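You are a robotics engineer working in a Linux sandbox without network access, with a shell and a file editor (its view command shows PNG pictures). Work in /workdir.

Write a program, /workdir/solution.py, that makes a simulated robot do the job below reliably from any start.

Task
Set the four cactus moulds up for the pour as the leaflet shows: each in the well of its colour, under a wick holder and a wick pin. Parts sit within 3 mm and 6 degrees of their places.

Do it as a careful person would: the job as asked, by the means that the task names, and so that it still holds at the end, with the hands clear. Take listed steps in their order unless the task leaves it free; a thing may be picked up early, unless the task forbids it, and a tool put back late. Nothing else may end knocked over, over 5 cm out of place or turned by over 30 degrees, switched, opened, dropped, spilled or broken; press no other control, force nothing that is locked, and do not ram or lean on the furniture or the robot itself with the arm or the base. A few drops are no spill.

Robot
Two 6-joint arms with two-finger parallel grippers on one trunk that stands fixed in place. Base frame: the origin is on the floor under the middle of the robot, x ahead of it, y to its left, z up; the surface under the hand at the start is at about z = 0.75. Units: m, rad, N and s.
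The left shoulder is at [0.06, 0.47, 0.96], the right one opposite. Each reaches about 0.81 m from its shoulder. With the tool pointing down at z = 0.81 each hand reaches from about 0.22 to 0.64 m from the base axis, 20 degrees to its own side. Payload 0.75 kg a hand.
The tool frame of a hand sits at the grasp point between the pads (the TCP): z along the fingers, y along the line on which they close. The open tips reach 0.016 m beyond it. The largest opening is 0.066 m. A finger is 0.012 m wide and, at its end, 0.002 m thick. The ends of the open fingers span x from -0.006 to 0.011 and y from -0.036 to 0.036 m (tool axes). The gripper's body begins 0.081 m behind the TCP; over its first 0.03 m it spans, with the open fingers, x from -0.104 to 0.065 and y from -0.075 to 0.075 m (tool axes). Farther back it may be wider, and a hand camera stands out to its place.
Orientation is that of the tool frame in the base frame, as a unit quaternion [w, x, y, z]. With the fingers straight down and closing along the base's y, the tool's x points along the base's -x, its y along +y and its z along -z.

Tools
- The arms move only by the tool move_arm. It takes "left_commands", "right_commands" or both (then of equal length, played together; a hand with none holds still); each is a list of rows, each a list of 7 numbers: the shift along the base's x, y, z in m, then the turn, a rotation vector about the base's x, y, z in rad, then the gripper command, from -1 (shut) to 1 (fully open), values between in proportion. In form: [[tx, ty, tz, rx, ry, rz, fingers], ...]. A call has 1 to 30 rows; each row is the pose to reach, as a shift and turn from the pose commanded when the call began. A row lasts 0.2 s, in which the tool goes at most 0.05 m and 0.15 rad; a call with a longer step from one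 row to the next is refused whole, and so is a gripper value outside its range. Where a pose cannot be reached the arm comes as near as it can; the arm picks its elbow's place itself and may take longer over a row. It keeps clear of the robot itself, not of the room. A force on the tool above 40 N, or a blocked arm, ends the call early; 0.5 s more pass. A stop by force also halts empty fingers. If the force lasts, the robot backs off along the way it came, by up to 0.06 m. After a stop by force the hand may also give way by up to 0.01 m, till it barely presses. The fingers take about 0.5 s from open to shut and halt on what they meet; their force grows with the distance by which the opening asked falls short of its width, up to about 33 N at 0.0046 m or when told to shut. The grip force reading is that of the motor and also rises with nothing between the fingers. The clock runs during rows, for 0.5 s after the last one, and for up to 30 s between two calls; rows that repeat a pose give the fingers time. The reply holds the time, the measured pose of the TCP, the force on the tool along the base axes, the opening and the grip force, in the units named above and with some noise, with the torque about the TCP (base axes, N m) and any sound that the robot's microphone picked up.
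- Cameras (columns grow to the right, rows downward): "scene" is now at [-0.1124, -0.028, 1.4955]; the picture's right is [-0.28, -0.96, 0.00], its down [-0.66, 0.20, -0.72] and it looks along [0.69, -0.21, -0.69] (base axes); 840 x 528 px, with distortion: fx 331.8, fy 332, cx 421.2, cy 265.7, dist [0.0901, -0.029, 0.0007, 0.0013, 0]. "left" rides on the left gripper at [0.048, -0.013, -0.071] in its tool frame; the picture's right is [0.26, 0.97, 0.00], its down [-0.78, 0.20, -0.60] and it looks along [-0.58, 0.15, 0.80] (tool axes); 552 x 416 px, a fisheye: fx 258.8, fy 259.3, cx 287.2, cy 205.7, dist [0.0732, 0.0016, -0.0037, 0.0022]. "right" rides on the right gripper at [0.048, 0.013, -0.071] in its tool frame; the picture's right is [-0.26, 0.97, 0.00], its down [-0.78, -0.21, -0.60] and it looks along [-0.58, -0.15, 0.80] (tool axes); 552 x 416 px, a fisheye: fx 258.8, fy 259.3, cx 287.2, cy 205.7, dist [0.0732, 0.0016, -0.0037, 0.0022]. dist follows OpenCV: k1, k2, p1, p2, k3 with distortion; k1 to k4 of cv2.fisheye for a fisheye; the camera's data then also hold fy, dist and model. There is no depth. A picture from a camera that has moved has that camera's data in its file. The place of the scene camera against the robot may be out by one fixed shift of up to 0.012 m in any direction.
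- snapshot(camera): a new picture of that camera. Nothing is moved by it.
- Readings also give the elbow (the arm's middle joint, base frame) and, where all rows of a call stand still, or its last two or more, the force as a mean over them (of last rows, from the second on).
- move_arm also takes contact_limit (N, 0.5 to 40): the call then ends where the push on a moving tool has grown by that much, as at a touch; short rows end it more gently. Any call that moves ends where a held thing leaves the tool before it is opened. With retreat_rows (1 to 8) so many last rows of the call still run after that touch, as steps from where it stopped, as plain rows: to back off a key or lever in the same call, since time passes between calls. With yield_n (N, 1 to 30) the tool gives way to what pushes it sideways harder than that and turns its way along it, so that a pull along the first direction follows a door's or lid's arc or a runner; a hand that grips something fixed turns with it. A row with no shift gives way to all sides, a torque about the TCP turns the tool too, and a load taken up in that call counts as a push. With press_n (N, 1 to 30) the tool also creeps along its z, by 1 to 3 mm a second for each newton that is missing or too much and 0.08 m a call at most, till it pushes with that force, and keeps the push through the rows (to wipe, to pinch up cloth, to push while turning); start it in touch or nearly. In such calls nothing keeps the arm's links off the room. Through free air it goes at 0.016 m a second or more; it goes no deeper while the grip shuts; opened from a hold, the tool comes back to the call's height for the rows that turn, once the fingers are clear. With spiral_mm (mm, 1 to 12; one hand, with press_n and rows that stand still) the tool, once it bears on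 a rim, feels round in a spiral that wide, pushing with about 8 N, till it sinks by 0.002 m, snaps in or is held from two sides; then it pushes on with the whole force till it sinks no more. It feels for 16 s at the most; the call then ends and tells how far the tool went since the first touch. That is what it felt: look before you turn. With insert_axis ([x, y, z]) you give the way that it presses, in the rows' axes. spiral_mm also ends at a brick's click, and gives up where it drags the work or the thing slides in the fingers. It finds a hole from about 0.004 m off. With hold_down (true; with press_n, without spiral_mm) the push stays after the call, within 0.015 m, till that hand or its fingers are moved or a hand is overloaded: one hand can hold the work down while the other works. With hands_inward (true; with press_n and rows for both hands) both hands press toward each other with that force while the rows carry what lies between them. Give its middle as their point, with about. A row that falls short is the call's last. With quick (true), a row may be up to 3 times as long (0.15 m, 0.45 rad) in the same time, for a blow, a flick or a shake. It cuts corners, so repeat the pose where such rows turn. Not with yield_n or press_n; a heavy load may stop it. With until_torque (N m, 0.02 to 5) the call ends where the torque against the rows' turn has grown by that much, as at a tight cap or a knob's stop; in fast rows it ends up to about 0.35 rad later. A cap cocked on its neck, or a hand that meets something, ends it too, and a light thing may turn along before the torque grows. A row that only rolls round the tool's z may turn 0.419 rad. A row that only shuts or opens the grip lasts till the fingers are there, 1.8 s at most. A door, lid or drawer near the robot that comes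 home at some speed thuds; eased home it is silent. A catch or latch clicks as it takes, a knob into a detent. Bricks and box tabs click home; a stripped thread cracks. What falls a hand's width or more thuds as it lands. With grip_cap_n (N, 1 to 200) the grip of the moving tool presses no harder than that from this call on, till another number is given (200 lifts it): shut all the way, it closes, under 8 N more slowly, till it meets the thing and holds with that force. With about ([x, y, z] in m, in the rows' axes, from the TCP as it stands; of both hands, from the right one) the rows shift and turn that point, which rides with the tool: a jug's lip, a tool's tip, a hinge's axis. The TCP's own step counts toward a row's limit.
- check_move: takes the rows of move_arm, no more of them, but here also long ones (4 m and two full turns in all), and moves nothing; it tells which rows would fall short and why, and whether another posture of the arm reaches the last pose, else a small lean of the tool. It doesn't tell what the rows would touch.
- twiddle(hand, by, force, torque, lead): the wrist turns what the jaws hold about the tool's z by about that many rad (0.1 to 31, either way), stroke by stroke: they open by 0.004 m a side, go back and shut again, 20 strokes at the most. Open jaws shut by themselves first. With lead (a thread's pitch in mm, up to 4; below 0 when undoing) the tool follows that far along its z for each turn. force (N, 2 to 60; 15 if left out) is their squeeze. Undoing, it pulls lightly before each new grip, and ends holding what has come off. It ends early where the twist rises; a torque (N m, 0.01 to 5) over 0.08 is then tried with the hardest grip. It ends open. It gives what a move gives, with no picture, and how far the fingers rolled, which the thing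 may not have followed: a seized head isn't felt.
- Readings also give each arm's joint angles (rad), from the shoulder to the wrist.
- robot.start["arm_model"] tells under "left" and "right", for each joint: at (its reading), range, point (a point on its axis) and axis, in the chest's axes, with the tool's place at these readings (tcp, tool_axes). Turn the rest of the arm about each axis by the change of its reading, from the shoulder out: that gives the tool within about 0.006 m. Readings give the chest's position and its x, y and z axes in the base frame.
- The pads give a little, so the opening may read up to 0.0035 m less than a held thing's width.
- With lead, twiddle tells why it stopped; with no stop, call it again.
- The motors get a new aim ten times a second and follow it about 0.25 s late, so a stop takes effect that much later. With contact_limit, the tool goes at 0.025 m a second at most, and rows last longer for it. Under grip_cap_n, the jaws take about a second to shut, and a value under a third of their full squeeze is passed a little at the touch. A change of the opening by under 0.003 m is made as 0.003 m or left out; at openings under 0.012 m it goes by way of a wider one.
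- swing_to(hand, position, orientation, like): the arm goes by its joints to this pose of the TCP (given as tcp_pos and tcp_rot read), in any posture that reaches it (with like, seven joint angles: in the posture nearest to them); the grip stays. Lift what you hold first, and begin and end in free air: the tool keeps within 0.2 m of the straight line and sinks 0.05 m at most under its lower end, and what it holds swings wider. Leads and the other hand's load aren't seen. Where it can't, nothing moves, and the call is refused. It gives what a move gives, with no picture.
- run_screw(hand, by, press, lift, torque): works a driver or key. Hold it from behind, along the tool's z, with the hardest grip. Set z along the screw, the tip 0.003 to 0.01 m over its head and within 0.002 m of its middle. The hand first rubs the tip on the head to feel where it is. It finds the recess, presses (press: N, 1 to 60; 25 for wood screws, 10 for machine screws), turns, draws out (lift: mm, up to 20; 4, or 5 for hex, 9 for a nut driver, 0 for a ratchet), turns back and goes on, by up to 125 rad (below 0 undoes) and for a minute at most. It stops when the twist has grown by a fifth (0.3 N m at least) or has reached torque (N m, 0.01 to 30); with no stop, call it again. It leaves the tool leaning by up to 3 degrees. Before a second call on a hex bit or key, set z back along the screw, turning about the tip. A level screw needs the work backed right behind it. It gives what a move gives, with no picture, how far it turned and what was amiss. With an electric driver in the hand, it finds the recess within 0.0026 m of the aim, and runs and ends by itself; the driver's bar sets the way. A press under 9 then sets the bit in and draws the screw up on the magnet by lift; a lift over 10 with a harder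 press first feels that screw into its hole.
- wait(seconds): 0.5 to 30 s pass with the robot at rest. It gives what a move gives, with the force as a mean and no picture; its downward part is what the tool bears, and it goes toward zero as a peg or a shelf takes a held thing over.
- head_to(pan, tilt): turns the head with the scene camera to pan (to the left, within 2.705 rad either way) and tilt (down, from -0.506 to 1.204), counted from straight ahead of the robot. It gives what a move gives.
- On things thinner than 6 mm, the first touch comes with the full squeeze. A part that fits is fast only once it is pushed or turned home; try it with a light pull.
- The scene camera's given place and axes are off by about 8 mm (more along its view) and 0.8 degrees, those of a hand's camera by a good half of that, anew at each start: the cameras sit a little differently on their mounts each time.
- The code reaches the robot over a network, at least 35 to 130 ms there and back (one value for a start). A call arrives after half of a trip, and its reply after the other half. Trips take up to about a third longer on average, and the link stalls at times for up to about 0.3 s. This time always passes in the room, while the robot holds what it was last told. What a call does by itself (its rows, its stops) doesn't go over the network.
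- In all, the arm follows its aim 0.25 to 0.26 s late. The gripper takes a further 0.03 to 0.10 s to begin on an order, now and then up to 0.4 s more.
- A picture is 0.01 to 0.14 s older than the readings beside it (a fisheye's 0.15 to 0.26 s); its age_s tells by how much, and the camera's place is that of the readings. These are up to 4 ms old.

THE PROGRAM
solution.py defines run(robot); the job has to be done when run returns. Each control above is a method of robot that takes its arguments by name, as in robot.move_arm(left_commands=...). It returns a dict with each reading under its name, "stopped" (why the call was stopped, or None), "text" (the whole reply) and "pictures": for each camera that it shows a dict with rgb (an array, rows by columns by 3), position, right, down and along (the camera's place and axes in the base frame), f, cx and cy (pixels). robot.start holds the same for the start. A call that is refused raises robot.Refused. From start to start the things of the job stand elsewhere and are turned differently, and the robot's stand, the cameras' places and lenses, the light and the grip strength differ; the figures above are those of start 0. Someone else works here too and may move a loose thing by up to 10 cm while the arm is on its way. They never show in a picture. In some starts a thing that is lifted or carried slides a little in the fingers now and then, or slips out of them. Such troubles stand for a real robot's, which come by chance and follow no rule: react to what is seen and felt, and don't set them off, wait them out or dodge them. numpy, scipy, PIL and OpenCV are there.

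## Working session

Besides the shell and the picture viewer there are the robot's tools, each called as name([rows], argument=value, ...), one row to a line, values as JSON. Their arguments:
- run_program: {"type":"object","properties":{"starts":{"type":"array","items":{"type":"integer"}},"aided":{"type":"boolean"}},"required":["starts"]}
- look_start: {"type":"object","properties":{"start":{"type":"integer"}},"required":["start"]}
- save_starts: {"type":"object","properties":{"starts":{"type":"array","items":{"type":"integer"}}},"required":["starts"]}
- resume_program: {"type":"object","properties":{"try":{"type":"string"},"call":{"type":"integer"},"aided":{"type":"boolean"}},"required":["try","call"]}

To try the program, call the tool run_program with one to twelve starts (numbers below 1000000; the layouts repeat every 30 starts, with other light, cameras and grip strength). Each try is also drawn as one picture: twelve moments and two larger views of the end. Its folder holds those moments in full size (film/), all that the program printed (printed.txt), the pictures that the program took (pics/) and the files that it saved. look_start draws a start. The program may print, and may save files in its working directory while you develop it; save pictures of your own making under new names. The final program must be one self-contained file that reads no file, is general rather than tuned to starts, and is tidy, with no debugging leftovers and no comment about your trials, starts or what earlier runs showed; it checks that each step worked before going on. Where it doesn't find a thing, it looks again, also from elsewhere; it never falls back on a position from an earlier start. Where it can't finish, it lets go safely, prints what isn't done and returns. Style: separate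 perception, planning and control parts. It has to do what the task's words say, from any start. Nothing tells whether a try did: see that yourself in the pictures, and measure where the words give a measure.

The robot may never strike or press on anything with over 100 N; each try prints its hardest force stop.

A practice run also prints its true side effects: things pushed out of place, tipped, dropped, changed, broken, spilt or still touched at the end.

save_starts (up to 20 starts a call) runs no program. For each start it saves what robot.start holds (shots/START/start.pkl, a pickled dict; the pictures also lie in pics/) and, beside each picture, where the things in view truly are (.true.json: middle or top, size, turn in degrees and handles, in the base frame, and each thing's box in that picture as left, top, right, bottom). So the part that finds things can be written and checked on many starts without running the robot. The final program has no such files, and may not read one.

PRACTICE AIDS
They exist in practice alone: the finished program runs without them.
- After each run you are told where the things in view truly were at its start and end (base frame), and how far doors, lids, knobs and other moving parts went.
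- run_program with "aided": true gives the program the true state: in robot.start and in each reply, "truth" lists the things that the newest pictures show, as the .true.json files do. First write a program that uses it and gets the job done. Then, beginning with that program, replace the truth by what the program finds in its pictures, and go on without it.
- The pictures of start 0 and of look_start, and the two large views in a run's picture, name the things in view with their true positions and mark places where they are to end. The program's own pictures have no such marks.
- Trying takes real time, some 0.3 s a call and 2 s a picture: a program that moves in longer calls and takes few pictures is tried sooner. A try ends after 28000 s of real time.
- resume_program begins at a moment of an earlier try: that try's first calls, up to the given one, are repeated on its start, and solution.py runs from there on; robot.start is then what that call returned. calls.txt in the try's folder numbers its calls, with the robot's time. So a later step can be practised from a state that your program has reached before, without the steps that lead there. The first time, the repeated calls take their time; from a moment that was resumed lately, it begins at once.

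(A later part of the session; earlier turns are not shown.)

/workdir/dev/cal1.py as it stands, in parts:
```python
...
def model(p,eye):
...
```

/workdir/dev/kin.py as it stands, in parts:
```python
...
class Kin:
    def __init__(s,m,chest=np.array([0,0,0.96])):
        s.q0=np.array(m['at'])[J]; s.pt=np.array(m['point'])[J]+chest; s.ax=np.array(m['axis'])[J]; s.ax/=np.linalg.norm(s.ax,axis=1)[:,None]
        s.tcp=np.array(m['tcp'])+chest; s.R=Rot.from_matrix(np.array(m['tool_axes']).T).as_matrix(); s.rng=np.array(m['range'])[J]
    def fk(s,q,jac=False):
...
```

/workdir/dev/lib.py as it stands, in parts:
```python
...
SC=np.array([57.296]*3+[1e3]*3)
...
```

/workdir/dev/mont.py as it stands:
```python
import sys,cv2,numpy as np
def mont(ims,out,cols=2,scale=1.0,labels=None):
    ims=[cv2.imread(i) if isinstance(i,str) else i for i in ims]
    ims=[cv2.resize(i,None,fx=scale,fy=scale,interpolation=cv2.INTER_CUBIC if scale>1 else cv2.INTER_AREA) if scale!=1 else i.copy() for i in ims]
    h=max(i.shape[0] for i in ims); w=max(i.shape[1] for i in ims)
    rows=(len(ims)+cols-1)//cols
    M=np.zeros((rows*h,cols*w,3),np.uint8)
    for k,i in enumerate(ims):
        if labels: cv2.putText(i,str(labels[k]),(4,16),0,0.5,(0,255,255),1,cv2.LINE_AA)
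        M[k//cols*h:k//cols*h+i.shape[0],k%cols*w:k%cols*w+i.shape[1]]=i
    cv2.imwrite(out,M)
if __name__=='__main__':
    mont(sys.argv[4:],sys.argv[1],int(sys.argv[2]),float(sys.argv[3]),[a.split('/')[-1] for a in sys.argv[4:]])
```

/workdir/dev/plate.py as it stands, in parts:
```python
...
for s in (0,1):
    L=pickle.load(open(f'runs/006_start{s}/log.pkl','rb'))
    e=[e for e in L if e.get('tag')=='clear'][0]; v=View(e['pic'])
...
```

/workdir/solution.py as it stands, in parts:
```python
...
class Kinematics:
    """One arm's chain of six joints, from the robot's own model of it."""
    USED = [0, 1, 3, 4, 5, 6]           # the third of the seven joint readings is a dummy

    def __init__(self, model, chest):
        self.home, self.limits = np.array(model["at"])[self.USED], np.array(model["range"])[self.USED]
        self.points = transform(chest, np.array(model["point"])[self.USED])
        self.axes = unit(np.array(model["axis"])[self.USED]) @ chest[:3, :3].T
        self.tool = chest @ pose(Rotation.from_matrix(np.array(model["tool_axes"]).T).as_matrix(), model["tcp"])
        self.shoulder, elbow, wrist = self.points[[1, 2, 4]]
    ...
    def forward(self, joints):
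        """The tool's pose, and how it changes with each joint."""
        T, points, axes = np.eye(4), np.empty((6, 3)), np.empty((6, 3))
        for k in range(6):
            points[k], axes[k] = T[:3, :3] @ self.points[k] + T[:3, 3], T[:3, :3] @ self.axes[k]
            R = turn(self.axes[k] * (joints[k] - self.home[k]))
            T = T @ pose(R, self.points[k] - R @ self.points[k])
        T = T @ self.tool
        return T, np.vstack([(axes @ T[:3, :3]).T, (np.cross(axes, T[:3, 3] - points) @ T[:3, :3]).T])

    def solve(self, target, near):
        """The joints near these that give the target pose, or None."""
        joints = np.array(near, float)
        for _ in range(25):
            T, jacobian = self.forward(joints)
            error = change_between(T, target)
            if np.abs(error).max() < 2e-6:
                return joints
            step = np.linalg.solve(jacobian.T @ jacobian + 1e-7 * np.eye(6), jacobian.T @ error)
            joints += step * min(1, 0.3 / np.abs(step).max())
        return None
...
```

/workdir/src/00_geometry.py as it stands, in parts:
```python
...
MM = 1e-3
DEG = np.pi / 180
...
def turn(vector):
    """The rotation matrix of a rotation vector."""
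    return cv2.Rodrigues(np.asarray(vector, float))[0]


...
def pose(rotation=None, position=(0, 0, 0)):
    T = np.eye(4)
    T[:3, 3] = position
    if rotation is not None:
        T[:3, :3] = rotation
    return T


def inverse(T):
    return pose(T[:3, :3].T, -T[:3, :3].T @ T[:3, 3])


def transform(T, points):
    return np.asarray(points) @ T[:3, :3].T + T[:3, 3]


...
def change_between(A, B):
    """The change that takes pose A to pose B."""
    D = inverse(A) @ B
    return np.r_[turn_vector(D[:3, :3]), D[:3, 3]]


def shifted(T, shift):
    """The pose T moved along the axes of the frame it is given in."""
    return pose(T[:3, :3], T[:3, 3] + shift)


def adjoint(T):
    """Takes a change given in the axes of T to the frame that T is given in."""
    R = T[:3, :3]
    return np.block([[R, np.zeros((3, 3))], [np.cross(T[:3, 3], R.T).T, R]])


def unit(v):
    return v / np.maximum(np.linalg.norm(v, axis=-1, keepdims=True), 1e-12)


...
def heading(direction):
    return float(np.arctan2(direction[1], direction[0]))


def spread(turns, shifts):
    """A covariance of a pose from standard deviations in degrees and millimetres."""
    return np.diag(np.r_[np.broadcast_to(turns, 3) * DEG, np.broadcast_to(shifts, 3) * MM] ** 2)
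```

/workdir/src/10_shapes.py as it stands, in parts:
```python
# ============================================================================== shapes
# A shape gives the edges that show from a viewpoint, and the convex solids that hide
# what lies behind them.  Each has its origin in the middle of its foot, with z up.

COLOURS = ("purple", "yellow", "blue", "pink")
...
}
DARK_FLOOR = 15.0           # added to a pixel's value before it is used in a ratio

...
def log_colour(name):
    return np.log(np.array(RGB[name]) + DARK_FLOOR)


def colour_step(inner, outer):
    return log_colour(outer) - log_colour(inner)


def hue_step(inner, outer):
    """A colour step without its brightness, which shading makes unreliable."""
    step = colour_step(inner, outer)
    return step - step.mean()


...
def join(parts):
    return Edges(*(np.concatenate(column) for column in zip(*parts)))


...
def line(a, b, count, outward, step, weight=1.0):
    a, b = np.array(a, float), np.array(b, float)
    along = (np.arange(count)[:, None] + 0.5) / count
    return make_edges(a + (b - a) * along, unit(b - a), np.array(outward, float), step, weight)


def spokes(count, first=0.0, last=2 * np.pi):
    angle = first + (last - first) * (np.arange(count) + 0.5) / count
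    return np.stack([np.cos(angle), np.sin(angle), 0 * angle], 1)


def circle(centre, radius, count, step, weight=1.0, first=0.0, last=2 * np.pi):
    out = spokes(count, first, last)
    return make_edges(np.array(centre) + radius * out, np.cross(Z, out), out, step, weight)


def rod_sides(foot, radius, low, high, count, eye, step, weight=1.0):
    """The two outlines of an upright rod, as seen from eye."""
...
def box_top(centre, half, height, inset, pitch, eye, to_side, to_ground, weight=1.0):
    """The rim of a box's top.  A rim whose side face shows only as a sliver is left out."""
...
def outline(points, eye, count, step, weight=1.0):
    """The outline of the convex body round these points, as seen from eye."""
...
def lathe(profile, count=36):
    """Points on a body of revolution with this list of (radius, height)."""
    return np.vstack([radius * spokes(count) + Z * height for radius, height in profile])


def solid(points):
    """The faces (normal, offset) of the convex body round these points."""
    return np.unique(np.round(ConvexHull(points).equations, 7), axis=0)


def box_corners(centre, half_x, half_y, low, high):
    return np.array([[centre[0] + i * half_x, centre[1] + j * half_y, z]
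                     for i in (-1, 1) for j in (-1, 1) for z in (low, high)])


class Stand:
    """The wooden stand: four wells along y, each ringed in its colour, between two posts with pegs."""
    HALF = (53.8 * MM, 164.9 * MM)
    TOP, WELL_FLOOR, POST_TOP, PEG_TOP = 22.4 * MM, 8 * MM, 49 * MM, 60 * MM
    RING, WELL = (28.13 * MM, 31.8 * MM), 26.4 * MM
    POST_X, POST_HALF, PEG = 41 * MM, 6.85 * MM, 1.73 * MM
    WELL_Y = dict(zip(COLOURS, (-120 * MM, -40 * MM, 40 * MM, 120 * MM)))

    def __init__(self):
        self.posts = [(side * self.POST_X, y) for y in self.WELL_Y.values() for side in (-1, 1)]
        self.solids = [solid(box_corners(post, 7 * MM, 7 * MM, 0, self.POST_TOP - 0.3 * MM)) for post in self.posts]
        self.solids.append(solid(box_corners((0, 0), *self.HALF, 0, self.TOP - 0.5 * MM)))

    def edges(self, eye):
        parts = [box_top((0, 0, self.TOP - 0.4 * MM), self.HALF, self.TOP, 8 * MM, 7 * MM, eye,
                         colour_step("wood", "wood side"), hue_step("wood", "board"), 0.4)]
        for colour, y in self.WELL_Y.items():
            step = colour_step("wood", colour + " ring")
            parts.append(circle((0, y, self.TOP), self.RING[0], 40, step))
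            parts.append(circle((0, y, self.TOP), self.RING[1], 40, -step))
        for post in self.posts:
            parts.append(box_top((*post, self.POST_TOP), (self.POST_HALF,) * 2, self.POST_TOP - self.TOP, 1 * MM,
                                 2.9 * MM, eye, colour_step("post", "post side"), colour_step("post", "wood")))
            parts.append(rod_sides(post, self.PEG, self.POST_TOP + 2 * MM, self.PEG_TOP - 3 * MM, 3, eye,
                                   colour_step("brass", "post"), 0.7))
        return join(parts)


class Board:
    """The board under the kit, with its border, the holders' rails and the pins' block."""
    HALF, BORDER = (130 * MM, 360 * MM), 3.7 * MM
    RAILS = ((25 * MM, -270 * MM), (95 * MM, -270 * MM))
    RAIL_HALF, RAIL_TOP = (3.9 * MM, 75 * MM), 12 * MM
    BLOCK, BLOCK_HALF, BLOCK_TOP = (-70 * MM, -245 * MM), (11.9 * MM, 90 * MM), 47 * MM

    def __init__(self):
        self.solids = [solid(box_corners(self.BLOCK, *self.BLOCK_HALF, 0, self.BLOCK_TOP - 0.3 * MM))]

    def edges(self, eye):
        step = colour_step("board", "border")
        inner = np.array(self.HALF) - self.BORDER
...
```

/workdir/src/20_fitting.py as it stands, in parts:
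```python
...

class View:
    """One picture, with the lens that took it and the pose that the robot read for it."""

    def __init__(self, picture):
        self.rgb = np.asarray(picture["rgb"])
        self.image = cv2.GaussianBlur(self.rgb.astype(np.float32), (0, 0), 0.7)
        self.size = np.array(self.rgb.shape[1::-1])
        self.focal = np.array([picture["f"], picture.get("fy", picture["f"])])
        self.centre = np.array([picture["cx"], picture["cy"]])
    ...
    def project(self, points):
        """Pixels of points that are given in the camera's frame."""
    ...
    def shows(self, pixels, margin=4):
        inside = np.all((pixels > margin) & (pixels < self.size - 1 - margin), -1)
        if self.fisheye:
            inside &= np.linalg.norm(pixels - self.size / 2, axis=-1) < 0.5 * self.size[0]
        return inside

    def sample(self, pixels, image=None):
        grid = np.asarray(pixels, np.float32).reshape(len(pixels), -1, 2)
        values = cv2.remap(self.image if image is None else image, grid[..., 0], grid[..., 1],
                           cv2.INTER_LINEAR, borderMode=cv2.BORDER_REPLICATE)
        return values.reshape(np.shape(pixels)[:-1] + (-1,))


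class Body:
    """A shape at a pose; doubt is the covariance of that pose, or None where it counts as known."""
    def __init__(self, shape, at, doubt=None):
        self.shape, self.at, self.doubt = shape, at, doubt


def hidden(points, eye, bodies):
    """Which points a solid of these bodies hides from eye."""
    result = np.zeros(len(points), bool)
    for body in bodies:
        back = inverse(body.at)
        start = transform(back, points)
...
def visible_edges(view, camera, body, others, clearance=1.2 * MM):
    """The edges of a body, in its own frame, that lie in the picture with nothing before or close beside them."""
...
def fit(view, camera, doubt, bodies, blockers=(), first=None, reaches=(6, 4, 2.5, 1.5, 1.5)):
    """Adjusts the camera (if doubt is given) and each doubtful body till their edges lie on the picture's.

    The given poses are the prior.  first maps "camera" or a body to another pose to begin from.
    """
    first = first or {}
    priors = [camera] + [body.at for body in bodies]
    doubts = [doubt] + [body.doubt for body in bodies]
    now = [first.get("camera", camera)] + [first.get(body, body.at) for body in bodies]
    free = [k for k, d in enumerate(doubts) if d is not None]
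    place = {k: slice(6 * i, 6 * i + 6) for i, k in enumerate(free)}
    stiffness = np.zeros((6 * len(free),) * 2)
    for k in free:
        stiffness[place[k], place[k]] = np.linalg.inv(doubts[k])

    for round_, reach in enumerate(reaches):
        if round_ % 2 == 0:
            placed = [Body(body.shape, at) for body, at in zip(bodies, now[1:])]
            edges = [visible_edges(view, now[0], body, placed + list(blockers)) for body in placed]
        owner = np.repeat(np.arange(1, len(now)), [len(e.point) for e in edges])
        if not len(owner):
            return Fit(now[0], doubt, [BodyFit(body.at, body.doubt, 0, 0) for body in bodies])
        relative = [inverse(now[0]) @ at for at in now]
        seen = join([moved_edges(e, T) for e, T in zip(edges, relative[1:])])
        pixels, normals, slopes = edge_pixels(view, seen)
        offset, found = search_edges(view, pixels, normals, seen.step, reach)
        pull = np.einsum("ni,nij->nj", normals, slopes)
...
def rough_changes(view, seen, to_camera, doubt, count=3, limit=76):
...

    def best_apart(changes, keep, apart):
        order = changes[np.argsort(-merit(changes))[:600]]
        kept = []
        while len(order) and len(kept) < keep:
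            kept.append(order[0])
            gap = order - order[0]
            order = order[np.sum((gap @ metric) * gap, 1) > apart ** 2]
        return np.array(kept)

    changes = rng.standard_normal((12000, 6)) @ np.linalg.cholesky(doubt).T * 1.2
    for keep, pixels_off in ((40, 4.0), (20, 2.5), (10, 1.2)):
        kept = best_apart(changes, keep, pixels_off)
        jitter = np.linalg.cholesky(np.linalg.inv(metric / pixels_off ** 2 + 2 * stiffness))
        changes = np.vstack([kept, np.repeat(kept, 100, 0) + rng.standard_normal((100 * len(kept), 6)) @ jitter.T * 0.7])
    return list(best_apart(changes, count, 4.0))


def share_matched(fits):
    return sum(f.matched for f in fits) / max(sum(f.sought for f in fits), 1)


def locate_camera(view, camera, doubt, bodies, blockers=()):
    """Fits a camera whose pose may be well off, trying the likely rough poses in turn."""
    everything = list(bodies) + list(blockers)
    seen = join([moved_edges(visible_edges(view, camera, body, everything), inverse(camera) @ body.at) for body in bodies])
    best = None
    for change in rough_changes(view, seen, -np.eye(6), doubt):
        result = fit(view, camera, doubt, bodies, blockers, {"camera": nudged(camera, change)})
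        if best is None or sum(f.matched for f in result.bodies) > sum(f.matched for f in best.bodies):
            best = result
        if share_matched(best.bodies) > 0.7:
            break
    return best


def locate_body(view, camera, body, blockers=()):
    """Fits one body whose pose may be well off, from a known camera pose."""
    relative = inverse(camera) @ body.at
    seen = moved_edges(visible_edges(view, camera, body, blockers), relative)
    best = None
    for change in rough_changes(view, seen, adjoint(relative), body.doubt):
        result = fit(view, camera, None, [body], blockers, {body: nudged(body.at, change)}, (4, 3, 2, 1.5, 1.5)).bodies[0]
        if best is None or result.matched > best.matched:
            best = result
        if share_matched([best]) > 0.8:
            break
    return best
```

View /workdir/v/a.png

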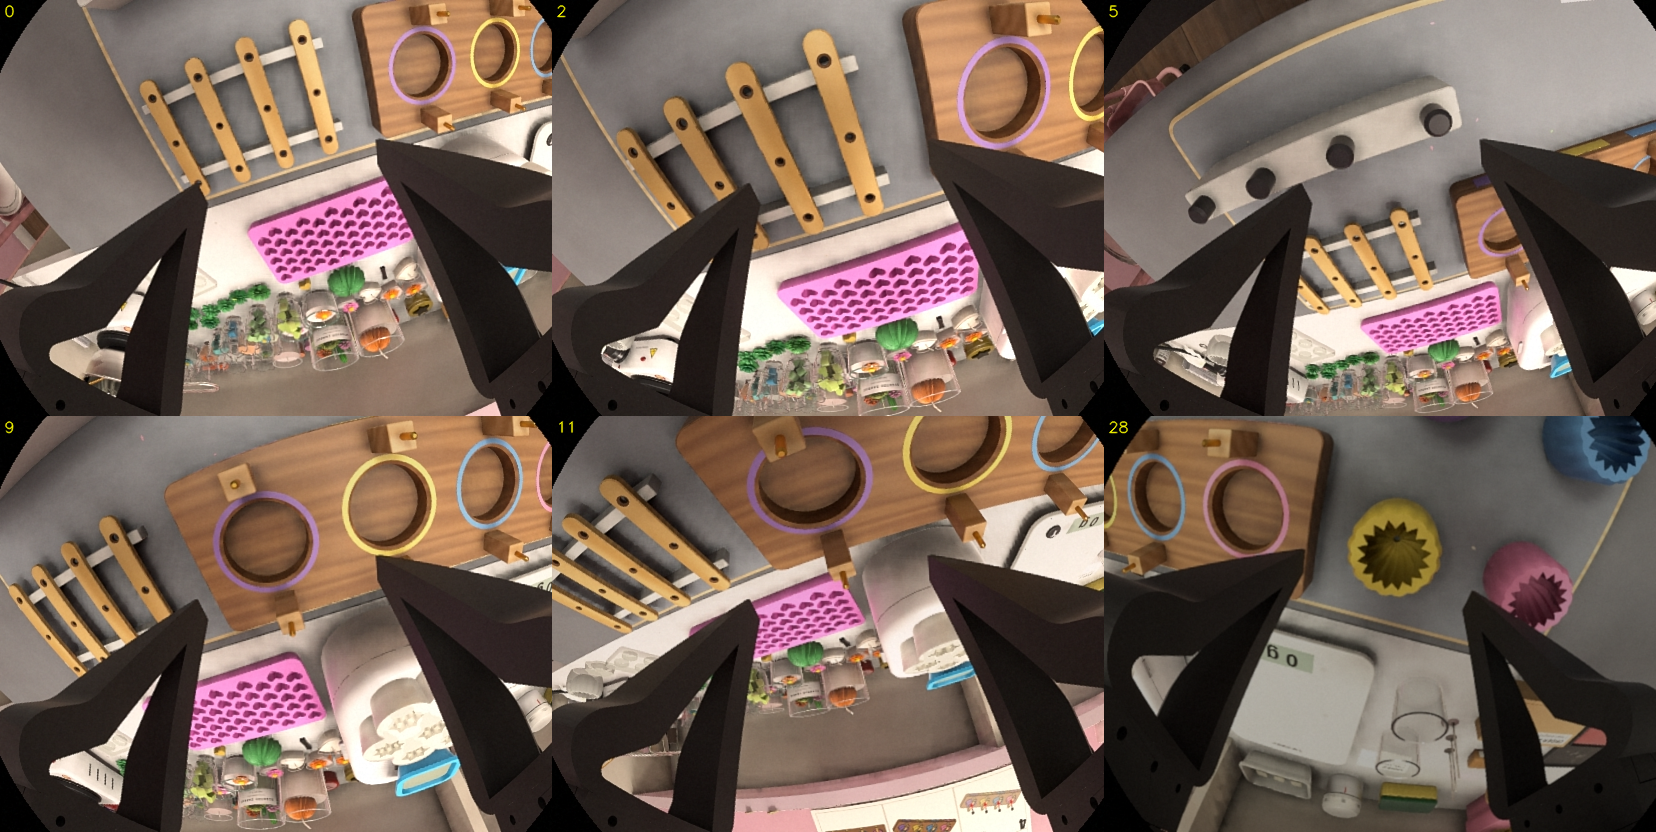

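```bash
cd /workdir; df -h . | tail -1; cp -r src dev/src_old; python3 - <<'E'
import re
s=open('src/10_shapes.py').read()
head=s[:s.index('class Stand:')]
head=head.replace('''# A shape gives the edges that show from a viewpoint, and the convex solids that hide
# what lies behind them.  Each has its origin in the middle of its foot, with z up.
''','''# A shape has its origin in the middle of its foot, with z up.  It gives
#   edges(eye)  the edges that show from a viewpoint
#   solids      convex bodies that hide what lies behind them
#   pieces      the corners of convex bodies that a hand must keep clear of
#   points      points on its outline, to search for it by
''')
tail='''class Stand:
    """The wooden stand: four wells along y, each ringed in its colour, between two posts with pegs."""
    HALF = (53.8 * MM, 164.9 * MM)
    TOP, WELL_FLOOR, POST_TOP, PEG_TOP = 22.4 * MM, 8 * MM, 49 * MM, 60 * MM
    RING, POST_X, POST_HALF, PEG = (28.13 * MM, 31.8 * MM), 41 * MM, 6.85 * MM, 1.73 * MM
    WELL_Y = dict(zip(COLOURS, (-120 * MM, -40 * MM, 40 * MM, 120 * MM)))
    colour, probe = "wood", 12 * MM

    def __init__(self):
        self.posts = [(side * self.POST_X, y) for y in self.WELL_Y.values() for side in (-1, 1)]
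        self.points = box_corners((0, 0), *self.HALF, 0, self.TOP - 0.5 * MM)
        blocks = [self.points] + [box_corners(post, 7 * MM, 7 * MM, 0, self.POST_TOP - 0.3 * MM) for post in self.posts]
        self.solids = [solid(block) for block in blocks]
        self.pieces = blocks + [box_corners(post, self.PEG, self.PEG, 0, self.PEG_TOP) for post in self.posts]

    def edges(self, eye):
        parts = [box_top((0, 0, self.TOP - 0.4 * MM), self.HALF, self.TOP, 8 * MM, 7 * MM, eye,
                         colour_step("wood", "wood side"), hue_step("wood", "board"), 0.4)]
        for colour, y in self.WELL_Y.items():
            step = colour_step("wood", colour + " ring")
            parts.append(circle((0, y, self.TOP), self.RING[0], 40, step))
            parts.append(circle((0, y, self.TOP), self.RING[1], 40, -step))
        for post in self.posts:
            parts.append(box_top((*post, self.POST_TOP), (self.POST_HALF,) * 2, self.POST_TOP - self.TOP, 1 * MM,
                                 2.9 * MM, eye, colour_step("post", "post side"), colour_step("post", "wood")))
            parts.append(rod_sides(post, self.PEG, self.POST_TOP + 2 * MM, self.PEG_TOP - 3 * MM, 3, eye,
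                                   colour_step("brass", "post"), 0.7))
        return join(parts)


class Board:
    """The board under the kit, with its border, the holders' rails and the pins' block.  Its origin is on its face."""
    HALF, BORDER, THICKNESS = (130 * MM, 360 * MM), 3.7 * MM, 9 * MM
    STAND = (60 * MM, 0, 0)
    RAILS = ((25 * MM, -270 * MM), (95 * MM, -270 * MM))
    RAIL_HALF, RAIL_TOP = (3.9 * MM, 75 * MM), 12 * MM
    BLOCK, BLOCK_HALF, BLOCK_TOP = (-70 * MM, -245 * MM), (11.9 * MM, 90 * MM), 47 * MM

    def __init__(self):
        self.solids = [solid(box_corners(self.BLOCK, *self.BLOCK_HALF, 0, self.BLOCK_TOP - 0.3 * MM))]
        self.pieces = [box_corners((0, 0), *self.HALF, -self.THICKNESS, 0),
                       box_corners(self.BLOCK, *self.BLOCK_HALF, 0, self.BLOCK_TOP)]
        self.pieces += [box_corners(rail, *self.RAIL_HALF, 0, self.RAIL_TOP) for rail in self.RAILS]

    def edges(self, eye):
        step = colour_step("board", "border")
        inner = np.array(self.HALF) - self.BORDER
        to_side, to_board = colour_step("white", "white side"), colour_step("white", "board")
        parts = []
        for half, sign in ((inner, 1), (self.HALF, -1)):
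            for axis in (0, 1):
                along = np.eye(3)[1 - axis] * (half[1 - axis] - 15 * MM)
                for side in (-1, 1):
                    out = side * np.eye(3)[axis]
                    middle = out * half[axis]
                    parts.append(line(middle - along, middle + along, (60, 24)[axis], out, sign * step, 0.7))
        for rail in self.RAILS:
            parts.append(box_top((*rail, self.RAIL_TOP), self.RAIL_HALF, self.RAIL_TOP, 1.5 * MM, 5 * MM, eye,
                                 to_side, to_board, 0.7))
        parts.append(box_top((*self.BLOCK, self.BLOCK_TOP), self.BLOCK_HALF, self.BLOCK_TOP, 3 * MM, 4.5 * MM, eye,
                             to_side, to_board))
        return join(parts)


class Mould:
    """A ribbed barrel with a star-shaped mouth."""
    WIDTH, HEIGHT = 51 * MM, 40 * MM
    PROFILE = ((24.1 * MM, 0), (25.4 * MM, 7 * MM), (25.35 * MM, 32 * MM), (23.1 * MM, 40 * MM))
    SYMMETRY, STAR = 16, (20 * MM, 14.5 * MM)
    probe, middle = 6 * MM, Z * 20 * MM

    def __init__(self, colour):
        self.colour = colour
        self.points = lathe(self.PROFILE)
        self.solids = [solid(lathe([(23.5 * MM, 2 * MM), (23.5 * MM, 39 * MM)], 12))]
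        self.pieces = [self.points]
        half = np.pi / self.SYMMETRY
        corners = spokes(2 * self.SYMMETRY, -half / 2, 2 * np.pi - half / 2) * np.tile(self.STAR, self.SYMMETRY)[:, None]
        corners += Z * self.HEIGHT
        self.star = join([line(a + 0.2 * (b - a), a + 0.8 * (b - a), 2, unit(np.cross(b - a, Z)), np.full(3, 0.7))
                          for a, b in zip(corners, np.roll(corners, -1, 0))])

    def edges(self, eye):
        body = outline(self.points, eye, 70, hue_step(self.colour, "board"), 0.6)
        return join([body, self.star]) if unit(eye - Z * self.HEIGHT)[2] > 0.3 else body


class Holder:
    """A flat stick along x with round ends and three holes."""
    LENGTH, WIDTH, HEIGHT, SYMMETRY = 111.2 * MM, 13.8 * MM, 5 * MM, 2
    HOLES = ((-41 * MM, 3.23 * MM), (0.0, 2.74 * MM), (41 * MM, 3.23 * MM))
    colour, probe, middle = "holder", 4 * MM, Z * 2.5 * MM

    def __init__(self):
        self.solids = [solid(box_corners((0, 0), 53 * MM, 6.8 * MM, 0, self.HEIGHT - 0.3 * MM))]
        disc = lathe(((self.WIDTH / 2, 0), (self.WIDTH / 2, self.HEIGHT)), 12)
        self.points = np.vstack([disc + X * x for x in np.linspace(-0.5, 0.5, 15) * (self.LENGTH - self.WIDTH)])
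        self.pieces = [self.points]

    def edges(self, eye):
        top, straight = self.HEIGHT, (self.LENGTH - self.WIDTH) / 2
        rim = []
        for side in (-1, 1):
            y, first = side * self.WIDTH / 2, -side * np.pi / 2
            rim.append(line((-straight, y, top), (straight, y, top), 18, side * Y, 0, 0.6))
            rim.append(circle((side * straight, 0, top), self.WIDTH / 2, 6, 0, 0.6, first, first + np.pi))
        rim = join(rim)
        side_shows = np.sum(unit(eye - rim.point) * rim.outward, 1) > 0.1
        rim = rim._replace(step=np.where(side_shows[:, None], [-0.5, -0.5, -0.4], [-0.4, -0.28, 0.0]))
        holes = [circle((x, 0, top), radius, 12, colour_step("hole", "holder"), 1.3) for x, radius in self.HOLES]
        return join([rim] + holes)


class Pin:
    """A thin shaft under a black head.  Its origin is the tip."""
    WIDTH, HEIGHT, SHAFT, SYMMETRY = 13.6 * MM, 60 * MM, 44 * MM, 24
    colour, probe, middle = "black", 4 * MM, Z * 52 * MM

    def __init__(self):
        radius = self.WIDTH / 2
        self.points = lathe(((radius, self.SHAFT), (radius, self.HEIGHT - 1.5 * MM), (radius - 1.5 * MM, self.HEIGHT)), 24)
        self.solids = [solid(lathe(((6.2 * MM, self.SHAFT + 0.5 * MM), (6.2 * MM, self.HEIGHT - 1 * MM)), 8))]
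        self.pieces = [self.points, lathe([(1.5 * MM, z) for z in np.linspace(0, self.SHAFT, 8)], 4)]

    def edges(self, eye):
        return outline(self.points, eye, 28, colour_step("black", "white side"))


class Fingers:
    """The two fingers at some opening, in the tool frame."""
    TIP, TIP_HALF_WIDTH, WIDEST = np.array([2.5, 0, 16]) * MM, 5.5 * MM, 66 * MM
    WEDGE = np.array([[-1.2, 0, 16], [7, 0, 16], [-1.2, 2, 16], [8.4, 2, 16], [-29, 6, -60], [27, 7, -60],
                      [-25, 35, -60], [23.5, 35, -60]]) * MM
    KNUCKLE = np.array([[x, y, z] for y in (5, 35) for x, z in ((18, -25), (29, -38), (32, -50), (28, -65), (0, -65))]) * MM

    def __init__(self, width):
        self.width = width
        self.solids = [solid(self.placed(part, side)) for side in (-1, 1) for part in (self.WEDGE, self.KNUCKLE)]

    def placed(self, points, side):
        return (points + Y * self.width / 2) * [1, side, 1]

    def edges(self, eye):
        lines = (((9.06, 3.42, 12.72), (14.09, 14.55, -12.7), 12, (1, 1, 0)),
                 ((4.6, 0, 16), (0.2, 0, 16.05), 5, (0, 0, 1)),
                 ((-2.7, 0.32, 12), (-20.8, 5.37, -37.3), 14, (-1, -1, 0)))
        return join([line(*self.placed(np.array([a, b]) * MM, side), count, np.array(outward) * [1, side, 1],
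                          colour_step("black", "board")) for side in (-1, 1) for a, b, count, outward in lines])

    def skin(self):
        """Points all over both fingers."""
        points = np.vstack([filled(self.WEDGE, (12, 3, 4)), self.KNUCKLE])
        return np.vstack([self.placed(points, side) for side in (-1, 1)])
'''
head=head.replace('''def box_corners(centre''','''def filled(corners, counts):
    """A grid of points in a body whose eight corners are listed like those of a box."""
    points = np.reshape(corners, (2, 2, 2, 3))
    for axis, count in enumerate(counts):
        share = np.linspace(0, 1, count)
        points = np.moveaxis(np.tensordot(np.stack([1 - share, share], 1), points, (1, axis)), 0, axis)
    return points.reshape(-1, 3)


def box_corners(centre''')
open('src/10_shapes.py','w').write(head+tail)

s=open('src/20_fitting.py').read()
s=s.replace('''        self.shape, self.at, self.doubt = shape, at, doubt

''','''        self.shape, self.at, self.doubt = shape, at, doubt


def carried(bodies, T):
    """These bodies, given in the frame T, in the frame that T is given in."""
    return [Body(body.shape, T @ body.at) for body in bodies]

''')
s=s.replace('''    The given poses are the prior.  first maps "camera" or a body to another pose to begin from.
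''','''    The given poses are the prior.  first maps "camera" or a body to another pose to begin from.
    blockers only hide things; they are given in the camera's frame.
''')
s=s.replace("placed + list(blockers)) for body","placed + carried(blockers, now[0])) for body")
s=s.replace("everything = list(bodies) + list(blockers)","everything = list(bodies) + carried(blockers, camera)")
s=s.replace("visible_edges(view, camera, body, blockers), relative)","visible_edges(view, camera, body, carried(blockers, camera)), relative)")
open('src/20_fitting.py','w').write(s)

s=open('src/00_geometry.py').read()
s=s.replace('''def unit(v):''','''def reframed(doubt, T):
    """A covariance given in the axes of T, in the frame that T is given in."""
    return adjoint(T) @ doubt @ adjoint(T).T


def unit(v):''')
s=s.replace('''def spread(''','''def spin(angle):
    return pose(turn(Z * angle))


def spread(''')
open('src/00_geometry.py','w').write(s)
E
cat > src/40_kinematics.py <<'E'


# ============================================================================ planning

class Kinematics:
    """One arm's chain of six joints, from the robot's own model of it."""
    USED = [0, 1, 3, 4, 5, 6]           # the third of the seven joint readings is a dummy

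    def __init__(self, model, chest):
        self.home, self.limits = np.array(model["at"])[self.USED], np.array(model["range"])[self.USED]
        self.points = transform(chest, np.array(model["point"])[self.USED])
        self.axes = unit(np.array(model["axis"])[self.USED]) @ chest[:3, :3].T
        self.tool = chest @ pose(Rotation.from_matrix(np.array(model["tool_axes"]).T).as_matrix(), model["tcp"])
        self.shoulder, elbow, wrist = self.points[[1, 2, 4]]
        self.upper, self.fore = np.linalg.norm(elbow - self.shoulder), np.linalg.norm(wrist - elbow)
        self.wrist = transform(inverse(self.tool), wrist)
        forearm = unit(wrist - elbow)
        self.signs = np.sign([self.axes[0] @ Z, 1, 1, self.axes[3] @ forearm, 1, self.axes[5] @ self.tool[:3, 2]])
        self.zero = self.home - self.signs * self.angles(self.tool[None])[0][0]

    def forward(self, joints):
        """The tool's pose, and how it changes with each joint."""
        T, points, axes = np.eye(4), np.empty((6, 3)), np.empty((6, 3))
        for k in range(6):
            points[k], axes[k] = T[:3, :3] @ self.points[k] + T[:3, 3], T[:3, :3] @ self.axes[k]
            R = turn(self.axes[k] * (joints[k] - self.home[k]))
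            T = T @ pose(R, self.points[k] - R @ self.points[k])
        T = T @ self.tool
        return T, np.vstack([(axes @ T[:3, :3]).T, (np.cross(axes, T[:3, 3] - points) @ T[:3, :3]).T])

    def solve(self, target, near):
        """The joints near these that give the target pose, or None."""
        joints = np.array(near, float)
        for _ in range(40):
            T, jacobian = self.forward(joints)
            error = change_between(T, target)
            if np.abs(error).max() < 2e-6:
                return joints
            step = np.linalg.solve(jacobian.T @ jacobian + 1e-7 * np.eye(6), jacobian.T @ error)
            joints += step * min(1, 0.3 / np.abs(step).max())
        return None

    def angles(self, tools):
        """The angles of an ideal arm, elbow up, for many tool poses, and the distance from shoulder to wrist."""
        way = tools[:, :3, :3] @ self.wrist + tools[:, :3, 3] - self.shoulder
        reach = np.linalg.norm(way, axis=1)
        cosine = (reach ** 2 - self.upper ** 2 - self.fore ** 2) / (2 * self.upper * self.fore)
        bend = np.arccos(np.clip(cosine, -1, 1))
        waist = np.arctan2(way[:, 1], way[:, 0])
        pitch = -np.arcsin(way[:, 2] / reach) - np.arctan2(self.fore * np.sin(bend), self.upper + self.fore * np.cos(bend))
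        forearm = Rotation.from_euler("ZY", np.stack([waist, pitch + bend], 1)).as_matrix()
        hand = forearm.transpose(0, 2, 1) @ tools[:, :3, :3] @ np.array([Z, Y, -X]).T
        wrist = [np.arctan2(hand[:, 1, 0], -hand[:, 2, 0]), np.arccos(np.clip(hand[:, 0, 0], -1, 1)),
                 np.arctan2(hand[:, 0, 1], hand[:, 0, 2])]
        return np.stack([waist, pitch, bend] + wrist, 1), reach

    def postures(self, tools):
        """Rough joints for many tool poses, and the share of the arm's length that each needs."""
        angles, reach = self.angles(tools)
        return self.zero + self.signs * angles, reach / (self.upper + self.fore)
E
cat > dev/t0.py <<'E'
exec(open('/workdir/dev/lib.py').read())
rng=np.random.default_rng(0)
for s in (0,5,26):
  st=pickle.load(open(f'shots/{s}/start.pkl','rb'))
  for h in ('left','right'):
    k=Kinematics(st['arm_model'][h],pose(np.array(st['chest axes']).T,st['chest position']))
    Q=rng.uniform([-1,-0.3,0.6,-1.5,0.4,-2.8],[1.4,1,2.2,1.5,2,2.8],(200,6))
    T=np.array([k.forward(q)[0] for q in Q]); P,r=k.postures(T)
    print(s,h,k.zero,k.signs,np.median(np.abs(P-Q),0)*1e3,np.percentile(np.abs(P-Q),90,axis=0)*1e3,k.upper+k.fore,k.wrist)
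E
python3 dev/t0.py
```

```text
/dev/vda        252G  2.4G   79G   3% /
0 left [-0.    1.38  0.2   0.    0.   -0.  ] [-1.  1.  1. -1.  1. -1.] [0.1  0.09 0.15 0.8  0.57 0.33] [0.33 0.19 0.39 1.51 1.38 0.92] 0.6059151637520902 [-0.   0.  -0.2]
0 right [ 0.    1.37  0.2   0.    0.   -0.  ] [1. 1. 1. 1. 1. 1.] [0.15 0.19 0.2  0.94 0.4  0.39] [0.36 0.45 0.91 1.7  1.16 1.25] 0.6058415237066788 [-0.   0.  -0.2]
5 left [ 0.    1.37  0.2   0.    0.   -0.  ] [-1.  1.  1. -1.  1. -1.] [0.07 0.08 0.16 0.69 0.4  0.3 ] [0.2  0.22 0.46 1.64 1.19 1.14] 0.6057916773735836 [-0.   0.  -0.2]
5 right [ 0.    1.37  0.2   0.    0.   -0.  ] [1. 1. 1. 1. 1. 1.] [0.13 0.19 0.37 0.65 0.3  0.24] [0.29 0.54 1.08 1.4  0.9  0.84] 0.6059099265467651 [-0.   0.  -0.2]
26 left [-0.    1.37  0.2   0.    0.   -0.  ] [-1.  1.  1. -1.  1. -1.] [0.15 0.21 0.36 0.55 0.35 0.23] [0.38 0.6  1.12 1.21 1.01 0.66] 0.6059315381406907 [-0.  -0.  -0.2]
26 right [ 0.    1.37  0.2  -0.    0.   -0.  ] [1. 1. 1. 1. 1. 1.] [0.09 0.06 0.1  0.71 0.6  0.27] [0.17 0.16 0.29 1.2  1.39 0.99] 0.6058342573750822 [-0.  -0.  -0.2]
```

```bash
cd /workdir; cat > src/30_locating.py <<'E'


class Relief:
    """The height of everything on and round the board, on a grid."""
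    CELL, CORNER, SIZE = 2 * MM, np.array([-0.1, -0.95]), (520, 950)

    def __init__(self, pieces):
        grid = np.full(self.SIZE, TABLE, np.float32)
        for corners in sorted(pieces, key=lambda corners: corners[:, 2].max()):
            cells = np.round((corners[:, 1::-1] - self.CORNER[::-1]) / self.CELL * 16).astype(np.int32)
            cv2.fillConvexPoly(grid, cv2.convexHull(cells), float(corners[:, 2].max()), shift=4)
        self.grids = {0: grid}

    def height(self, points, margin=0.0):
        """The greatest height within margin of each point."""
        cells = round(margin / self.CELL)
        if cells not in self.grids:
            disc = cv2.getStructuringElement(cv2.MORPH_ELLIPSE, (2 * cells + 1,) * 2)
            self.grids[cells] = cv2.dilate(self.grids[0], disc)
        index = np.clip(((points[..., :2] - self.CORNER) / self.CELL + 0.5).astype(np.int32), 0, np.array(self.SIZE) - 1)
        return self.grids[cells][index[..., 0], index[..., 1]]

    def depth(self, poses, points, margin):
        """How far each pose has to rise for these points, given in its frame, to come clear."""
        placed = np.float32(points) @ np.float32(poses[:, :3, :3]).transpose(0, 2, 1) + np.float32(poses[:, None, :3, 3])
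        return (self.height(placed, margin) - placed[..., 2]).max(1)


def pieces_of(bodies):
    return [transform(body.at, piece) for body in bodies for piece in body.shape.pieces]


def flat_grid(frame, half, pitch):
    """Points on a rectangle in the xy plane of a frame."""
    x, y = np.meshgrid(*(np.arange(-h, h + 1e-9, pitch) for h in half))
    return transform(frame, np.stack([x.ravel(), y.ravel(), 0 * x.ravel()], 1))


def rests(shape):
    """The poses in which a shape can come to rest, with its middle over the origin and its support at z = 0."""
    def about_z(rotation, count, whole=2 * np.pi):
        return [turn(Z * whole * k / count) @ rotation for k in range(count)]

    if isinstance(shape, Mould):
        rotations = [np.eye(3), turn(Y * np.pi)] + about_z(turn(Y * np.pi / 2), 12)
    elif isinstance(shape, Holder):
        rotations = about_z(np.eye(3), 36, np.pi)
    else:
        rotations = [np.eye(3), turn(Y * np.pi)] + about_z(turn(Y * 83 * DEG), 24)
    poses = [pose(R, -R @ shape.middle * [1, 1, 0]) for R in rotations]
    return [shifted(T, -Z * transform(T, shape.points)[:, 2].min()) for T in poses]


def outline_support(view, camera, shape, rest, places, tile):
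    """How well (0 to 1) the picture shows the shape, in this rest, at each place."""
    logs, back = np.log(view.image + DARK_FLOOR), inverse(camera)
    plain = np.eye(3) - 0.5 / 3                 # brightness counts half as much as hue
    expected = np.array([colour_step(shape.colour, ground) for ground in GROUNDS if ground != shape.colour]) @ plain
    support = np.zeros(len(places))
    tiles = np.unique(np.round(places / tile), axis=0, return_inverse=True)[1].ravel()
    for k in range(tiles.max() + 1):
        here = places[tiles == k]
        rim = outline(transform(rest, shape.points), camera[:3, 3] - here.mean(0), 24, 0)
        probes = rim.point + np.array([-1, 1])[:, None, None] * shape.probe * rim.outward
        pixels = view.project(transform(back, here[:, None, None] + probes))
        inner, outer = np.moveaxis(view.sample(pixels, logs), 1, 0)
        miss = np.linalg.norm(((outer - inner) @ plain)[:, :, None] - expected, axis=3) / np.linalg.norm(expected, axis=1)
        support[tiles == k] = np.mean(np.maximum(1 - miss.min(2), 0) * view.shows(pixels).all(1), 1)
    return support


def likeliest(view, camera, shape, places, share):
    """The share of these places whose pixel has most nearly the shape's colour."""
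    pixels = view.project(transform(inverse(camera), places))
    step = np.log(view.sample(pixels[:, None])[:, 0] + DARK_FLOOR) - log_colour(shape.colour)
    miss = np.linalg.norm(step - 0.6 * step.mean(1, keepdims=True), axis=1)
    shown = np.flatnonzero(view.shows(pixels))
    return shown[np.argsort(miss[shown])[:max(1, int(share * len(shown)))]]


def best_apart(scored, count, apart):
    """The best of some (score, pose, middle), no two with their middles close together."""
    kept = []
    for entry in sorted(scored, key=lambda entry: -entry[0]):
        if all(np.linalg.norm(entry[2] - other[2]) > apart for other in kept):
            kept.append(entry)
        if len(kept) == count:
            break
    return kept


def level_doubt(at, turns, shifts):
    """A covariance of the pose at, from standard deviations along the base's axes."""
    return reframed(spread(turns, shifts), pose(at[:3, :3].T))


class Scene:
    """Where the board, the stand and the twelve parts are believed to be.  A lost or held one has no pose."""

    def __init__(self):
        self.board, self.stand = Body(Board(), None), Body(Stand(), None)
        self.moulds = {colour: Body(Mould(colour), None) for colour in COLOURS}
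        self.holders = [Body(Holder(), None) for _ in COLOURS]
        self.pins = [Body(Pin(), None) for _ in COLOURS]
        self.parts = list(self.moulds.values()) + self.holders + self.pins

    def placed(self, but=None):
        return [body for body in [self.board, self.stand] + self.parts if body.at is not None and body is not but]

    def find_stand(self, view):
        """Finds the stand and the board under it in a picture from the head; gives that camera's pose, or None."""
        shape, height = self.stand.shape, TABLE + Board.THICKNESS
        places = flat_grid(pose(None, (0.45, 0, height)), (0.25, 0.5), 14 * MM)
        places = places[likeliest(view, view.read, shape, places + Z * shape.TOP, 0.25)]
        scored = []
        for angle in np.arange(-90, 90, 5) * DEG:
            support = outline_support(view, view.read, shape, spin(angle), places, 1.0)
            scored += [(support[k], shifted(spin(angle), places[k]), places[k]) for k in np.argsort(-support)[:5]]
        for _, rough, _ in best_apart(scored, 6, 30 * MM):
            fits = [locate_body(view, view.read, Body(shape, rough @ spin(angle), spread([1, 1, 3], [14, 14, 8])))
                    for angle in (0, np.pi)]
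            at = max(fits, key=lambda result: result.matched).at
            at = shifted(spin(heading(at[:3, 0])), [*at[:2, 3], height])
            both = [Body(shape, at, spread([1e-3, 1e-3, 1], [8, 8, 1e-3])),
                    Body(self.board.shape, at @ pose(None, np.negative(Board.STAND)), spread([1e-3, 1e-3, 1], [8, 8, 1e-3]))]
            result = locate_camera(view, view.read, HEAD_DOUBT, both)
            if min(share_matched([one]) for one in result.bodies) > 0.45:
                self.stand.at, self.board.at = (one.at for one in result.bodies)
                self.stand.doubt = spread([1e-3, 1e-3, 0.3], [1, 1, 1e-3])
                return result.camera
        return None

    def candidates(self, shape, view, camera, count):
        """Rough poses at which this picture may show a part of that shape, other than the known ones."""
        relief = Relief(pieces_of(self.placed()))
        places = flat_grid(self.board.at, np.array(Board.HALF) + 0.1, shape.probe)
        places[:, 2] = relief.height(places, 6 * MM)
        places = places[likeliest(view, camera, shape, places + Z * shape.WIDTH / 2, 0.08)]
        known = [transform(part.at, shape.middle) for part in self.parts if part.at is not None and part.shape.colour == shape.colour]
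        scored = []
        for rest in rests(shape):
            feet = transform(rest, shape.points)
            feet = feet[feet[:, 2] < 1.5 * MM]
            here = places.copy()
            here[:, 2] = relief.height(places[:, None] + feet).max(1)
            support = outline_support(view, camera, shape, rest, here, 0.4 * np.linalg.norm(camera[2, 3] - TABLE))
            middles = here + transform(rest, shape.middle)
            for middle in known:
                support[np.linalg.norm(middles - middle, axis=1) < 12 * MM] = 0
            scored += [(support[k], shifted(rest, here[k]), middles[k]) for k in np.argsort(-support)[:60]]
        return best_apart(scored, count, 15 * MM)
E
python3 - <<'E'
s=open('/workdir/src/10_shapes.py').read()
s=s.replace('''DARK_FLOOR = 15.0''','''GROUNDS = ("board", "wood", "white")
DARK_FLOOR = 15.0''')
open('/workdir/src/10_shapes.py','w').write(s)
s=open('/workdir/src/20_fitting.py').read()
s=s.replace('''class View:''','''TABLE = 0.75
HEAD_DOUBT = spread(0.8, 10)


class View:''',1)
s=s.replace("def best_apart(changes, keep, apart)","def best_few(changes, keep, apart)").replace("kept = best_apart(changes","kept = best_few(changes").replace("list(best_apart(changes","list(best_few(changes")
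open('/workdir/src/20_fitting.py','w').write(s)
E
cat > dev/t1.py <<'E'
exec(open('/workdir/dev/lib.py').read())
ims=[]
for s in (0,3,1):
    L=pickle.load(open(f'runs/006_start{s}/log.pkl','rb')); S=L[0]['S']
    e=[e for e in L if 'pic' in e and e['cam']=='scene' and e['tag']=='clear'][0]
    v=View(e['pic']); sc=Scene(); t=time.time(); cam=sc.find_stand(v)
    print(s,'t',time.time()-t,change_between(pose(None,[S[0],S[1],.759]),sc.stand.at)*SC,change_between(sc.board.at,sc.stand.at)*SC)
    for part,n in [(m,2) for m in sc.moulds.values()]+[(sc.holders[0],6),(sc.pins[0],6)]:
        t=time.time(); C=sc.candidates(part.shape,v,cam,n); t=time.time()-t
        for sco,T,m in C:
            r=locate_body(v,cam,Body(part.shape,T,level_doubt(T,[1,1,3],[3,3,.5])))
            rel=inverse(sc.stand.at)@r.at
            print('  ',part.shape.colour,'%.2f'%sco,(transform(rel,part.shape.middle)*1e3).round(),rel[:3,2],'%d'%(heading(rel[:3,0])/DEG),r.matched,r.sought,'t %.1f'%t)
E
python3 dev/t1.py
```

```text
0 t 0.694788932800293 [-0.    0.   -0.62 -0.58 -3.07 -0.  ] [-0.    0.   -0.31 59.02 -1.48 -0.  ]
   purple 0.60 [-99. 218.  20.] [ 0. -0.  1.] 0 122 134 t 0.2
   purple 0.36 [-110.  214.   25.] [ 0.05 -1.    0.  ] -78 32 70 t 0.2
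   yellow 0.64 [  0. 219.  20.] [ 0.  0. -1.] -179 54 70 t 0.2
   yellow 0.37 [-10. 214.  26.] [-0.    1.    0.01] 89 39 70 t 0.2
   blue 0.63 [-99. 307.  20.] [ 0. -0.  1.] 0 124 134 t 0.2
   blue 0.39 [-106.  302.   25.] [ 0.04 -1.    0.  ] -89 36 70 t 0.2
   pink 0.65 [ -3. 306.  25.] [0.86 0.51 0.  ] 48 55 70 t 0.2
   pink 0.38 [ 168. -140.   17.] [0.03 1.   0.  ] 87 47 70 t 0.2
   holder 0.56 [   3. -248.   14.] [0. 0. 1.] 0 67 84 t 1.2
   holder 0.55 [   2. -327.   15.] [0.01 0.   1.  ] 0 67 84 t 1.2
   holder 0.49 [   2. -288.   15.] [0.01 0.   1.  ] 0 71 84 t 1.2
   holder 0.49 [  42. -157.   63.] [-0.    0.01  1.  ] 101 25 84 t 1.2
   holder 0.48 [  -7. -252.   15.] [ 0.01 -0.    1.  ] 7 26 84 t 1.2
   holder 0.47 [  22. -248.   14.] [ 0. -0.  1.] 0 43 84 t 1.2
   black 0.88 [-100. -238.    8.] [-0.71  0.7   0.12] 135 24 28 t 0.6
   black 0.87 [-126. -221.   55.] [ 0. -0. -1.] -179 20 28 t 0.6
   black 0.87 [-100. -292.    8.] [ 0. -0. -1.] -179 28 28 t 0.6
   black 0.83 [ -99. -186.    8.] [0. 0. 1.] 0 28 28 t 0.6
   black 0.82 [-126. -321.   55.] [-0.71  0.69  0.13] 135 21 28 t 0.6
   black 0.81 [-129. -169.   55.] [-0.  0.  1.] 0 19 28 t 0.6
3 t 0.9810981750488281 [ -0.     0.    -0.74   1.15 -17.55  -0.  ] [-0.    0.   -0.22 58.65 -1.49 -0.  ]
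   purple 0.57 [-98. 217.  20.] [ 0. -0.  1.] 0 116 134 t 0.2
   purple 0.38 [-109.  213.   25.] [ 0.04 -1.    0.  ] -95 34 70 t 0.2
   yellow 0.59 [  1. 218.  20.] [ 0. -0. -1.] -179 51 70 t 0.2
   yellow 0.37 [ -9. 213.  26.] [-0.01  1.    0.  ] 89 40 70 t 0.2
   blue 0.62 [-108.  301.   25.] [-0.87 -0.49 -0.  ] 53 63 134 t 0.2
   blue 0.31 [-98. 306.  20.] [-0.   -0.01  1.  ] 0 109 134 t 0.2
   pink 0.60 [ -2. 304.  25.] [0.86 0.5  0.  ] 23 46 70 t 0.2
   pink 0.36 [-12. 303.  26.] [-1.   -0.01  0.01] -172 61 134 t 0.2
   holder 0.54 [   2. -248.   15.] [0. 0. 1.] 0 64 84 t 1.3
   holder 0.52 [   3. -328.   15.] [0. 0. 1.] 0 68 84 t 1.3
   holder 0.48 [  33. -156.   62.] [-0. -0.  1.] 89 27 84 t 1.3
   holder 0.47 [   4. -248.   14.] [ 0. -0.  1.] 0 67 84 t 1.3
   holder 0.46 [   4. -328.   14.] [-0.  0.  1.] 0 67 84 t 1.3
   holder 0.46 [   2. -288.   15.] [0. 0. 1.] 0 61 84 t 1.3
   black 0.86 [-100. -295.    8.] [-0.71  0.69  0.12] 135 28 28 t 0.6
   black 0.86 [ -99. -348.    8.] [ 0. -0. -1.] -179 28 28 t 0.6
   black 0.85 [-100. -242.    8.] [-0.  0.  1.] 0 28 28 t 0.6
   black 0.84 [-126. -220.   55.] [ 0. -0. -1.] -179 21 28 t 0.6
   black 0.82 [-128. -318.   55.] [-0.  0.  1.] 0 20 28 t 0.6
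   black 0.80 [-100. -189.    8.] [ 0. -0. -1.] -179 28 28 t 0.6
1 t 1.423752784729004 [ -0.     0.     0.99 -12.21  -0.37  -0.  ] [ 0.    0.   -0.04 58.42 -0.5  -0.  ]
   purple 0.59 [-107.  214.   25.] [-0.89 -0.46 -0.  ] 71 69 134 t 0.1
   purple 0.34 [ 164. -144.   11.] [ 0. -0. -1.] 178 41 70 t 0.1
   yellow 0.61 [  2. 218.  20.] [ 0. -0. -1.] 178 49 70 t 0.1
   yellow 0.41 [ -9. 213.  26.] [0.03 1.   0.  ] 89 45 70 t 0.1
   blue 0.60 [-107.  301.   25.] [-0.88 -0.47 -0.  ] 45 62 134 t 0.2
   blue 0.35 [-97. 306.  20.] [-0. -0.  1.] -1 109 134 t 0.2
   pink 0.64 [ -1. 304.  25.] [0.88 0.48 0.  ] 71 50 70 t 0.2
   pink 0.38 [-15. 296.  25.] [-0.86 -0.51  0.  ] -125 41 134 t 0.2
   holder 0.54 [   2. -329.   15.] [0. 0. 1.] 0 67 84 t 1.1
   holder 0.53 [   2. -249.   14.] [ 0. -0.  1.] 0 63 84 t 1.1
   holder 0.47 [   2. -289.   15.] [ 0. -0.  1.] 0 68 84 t 1.1
   holder 0.45 [  22. -241.   14.] [0.01 0.   1.  ] -1 18 84 t 1.1
   holder 0.45 [  19. -326.   15.] [-0.01  0.    1.  ] -5 21 84 t 1.1
   holder 0.45 [ -16. -242.   14.] [0.01 0.   1.  ] 4 21 84 t 1.1
   black 0.85 [ -96. -240.    8.] [-0.  0.  1.] -1 28 28 t 0.5
   black 0.85 [-129. -219.   55.] [-0.  0.  1.] -1 21 28 t 0.5
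   black 0.85 [ -96. -293.    8.] [ 0. -0.  1.] 0 28 28 t 0.5
   black 0.83 [-128. -270.   55.] [ 0. -0. -1.] 178 28 28 t 0.5
   black 0.83 [ -95. -187.    8.] [0. 0. 1.] 0 28 28 t 0.5
   black 0.81 [ -96. -347.    8.] [-0.84  0.52  0.12] 148 28 28 t 0.5
```

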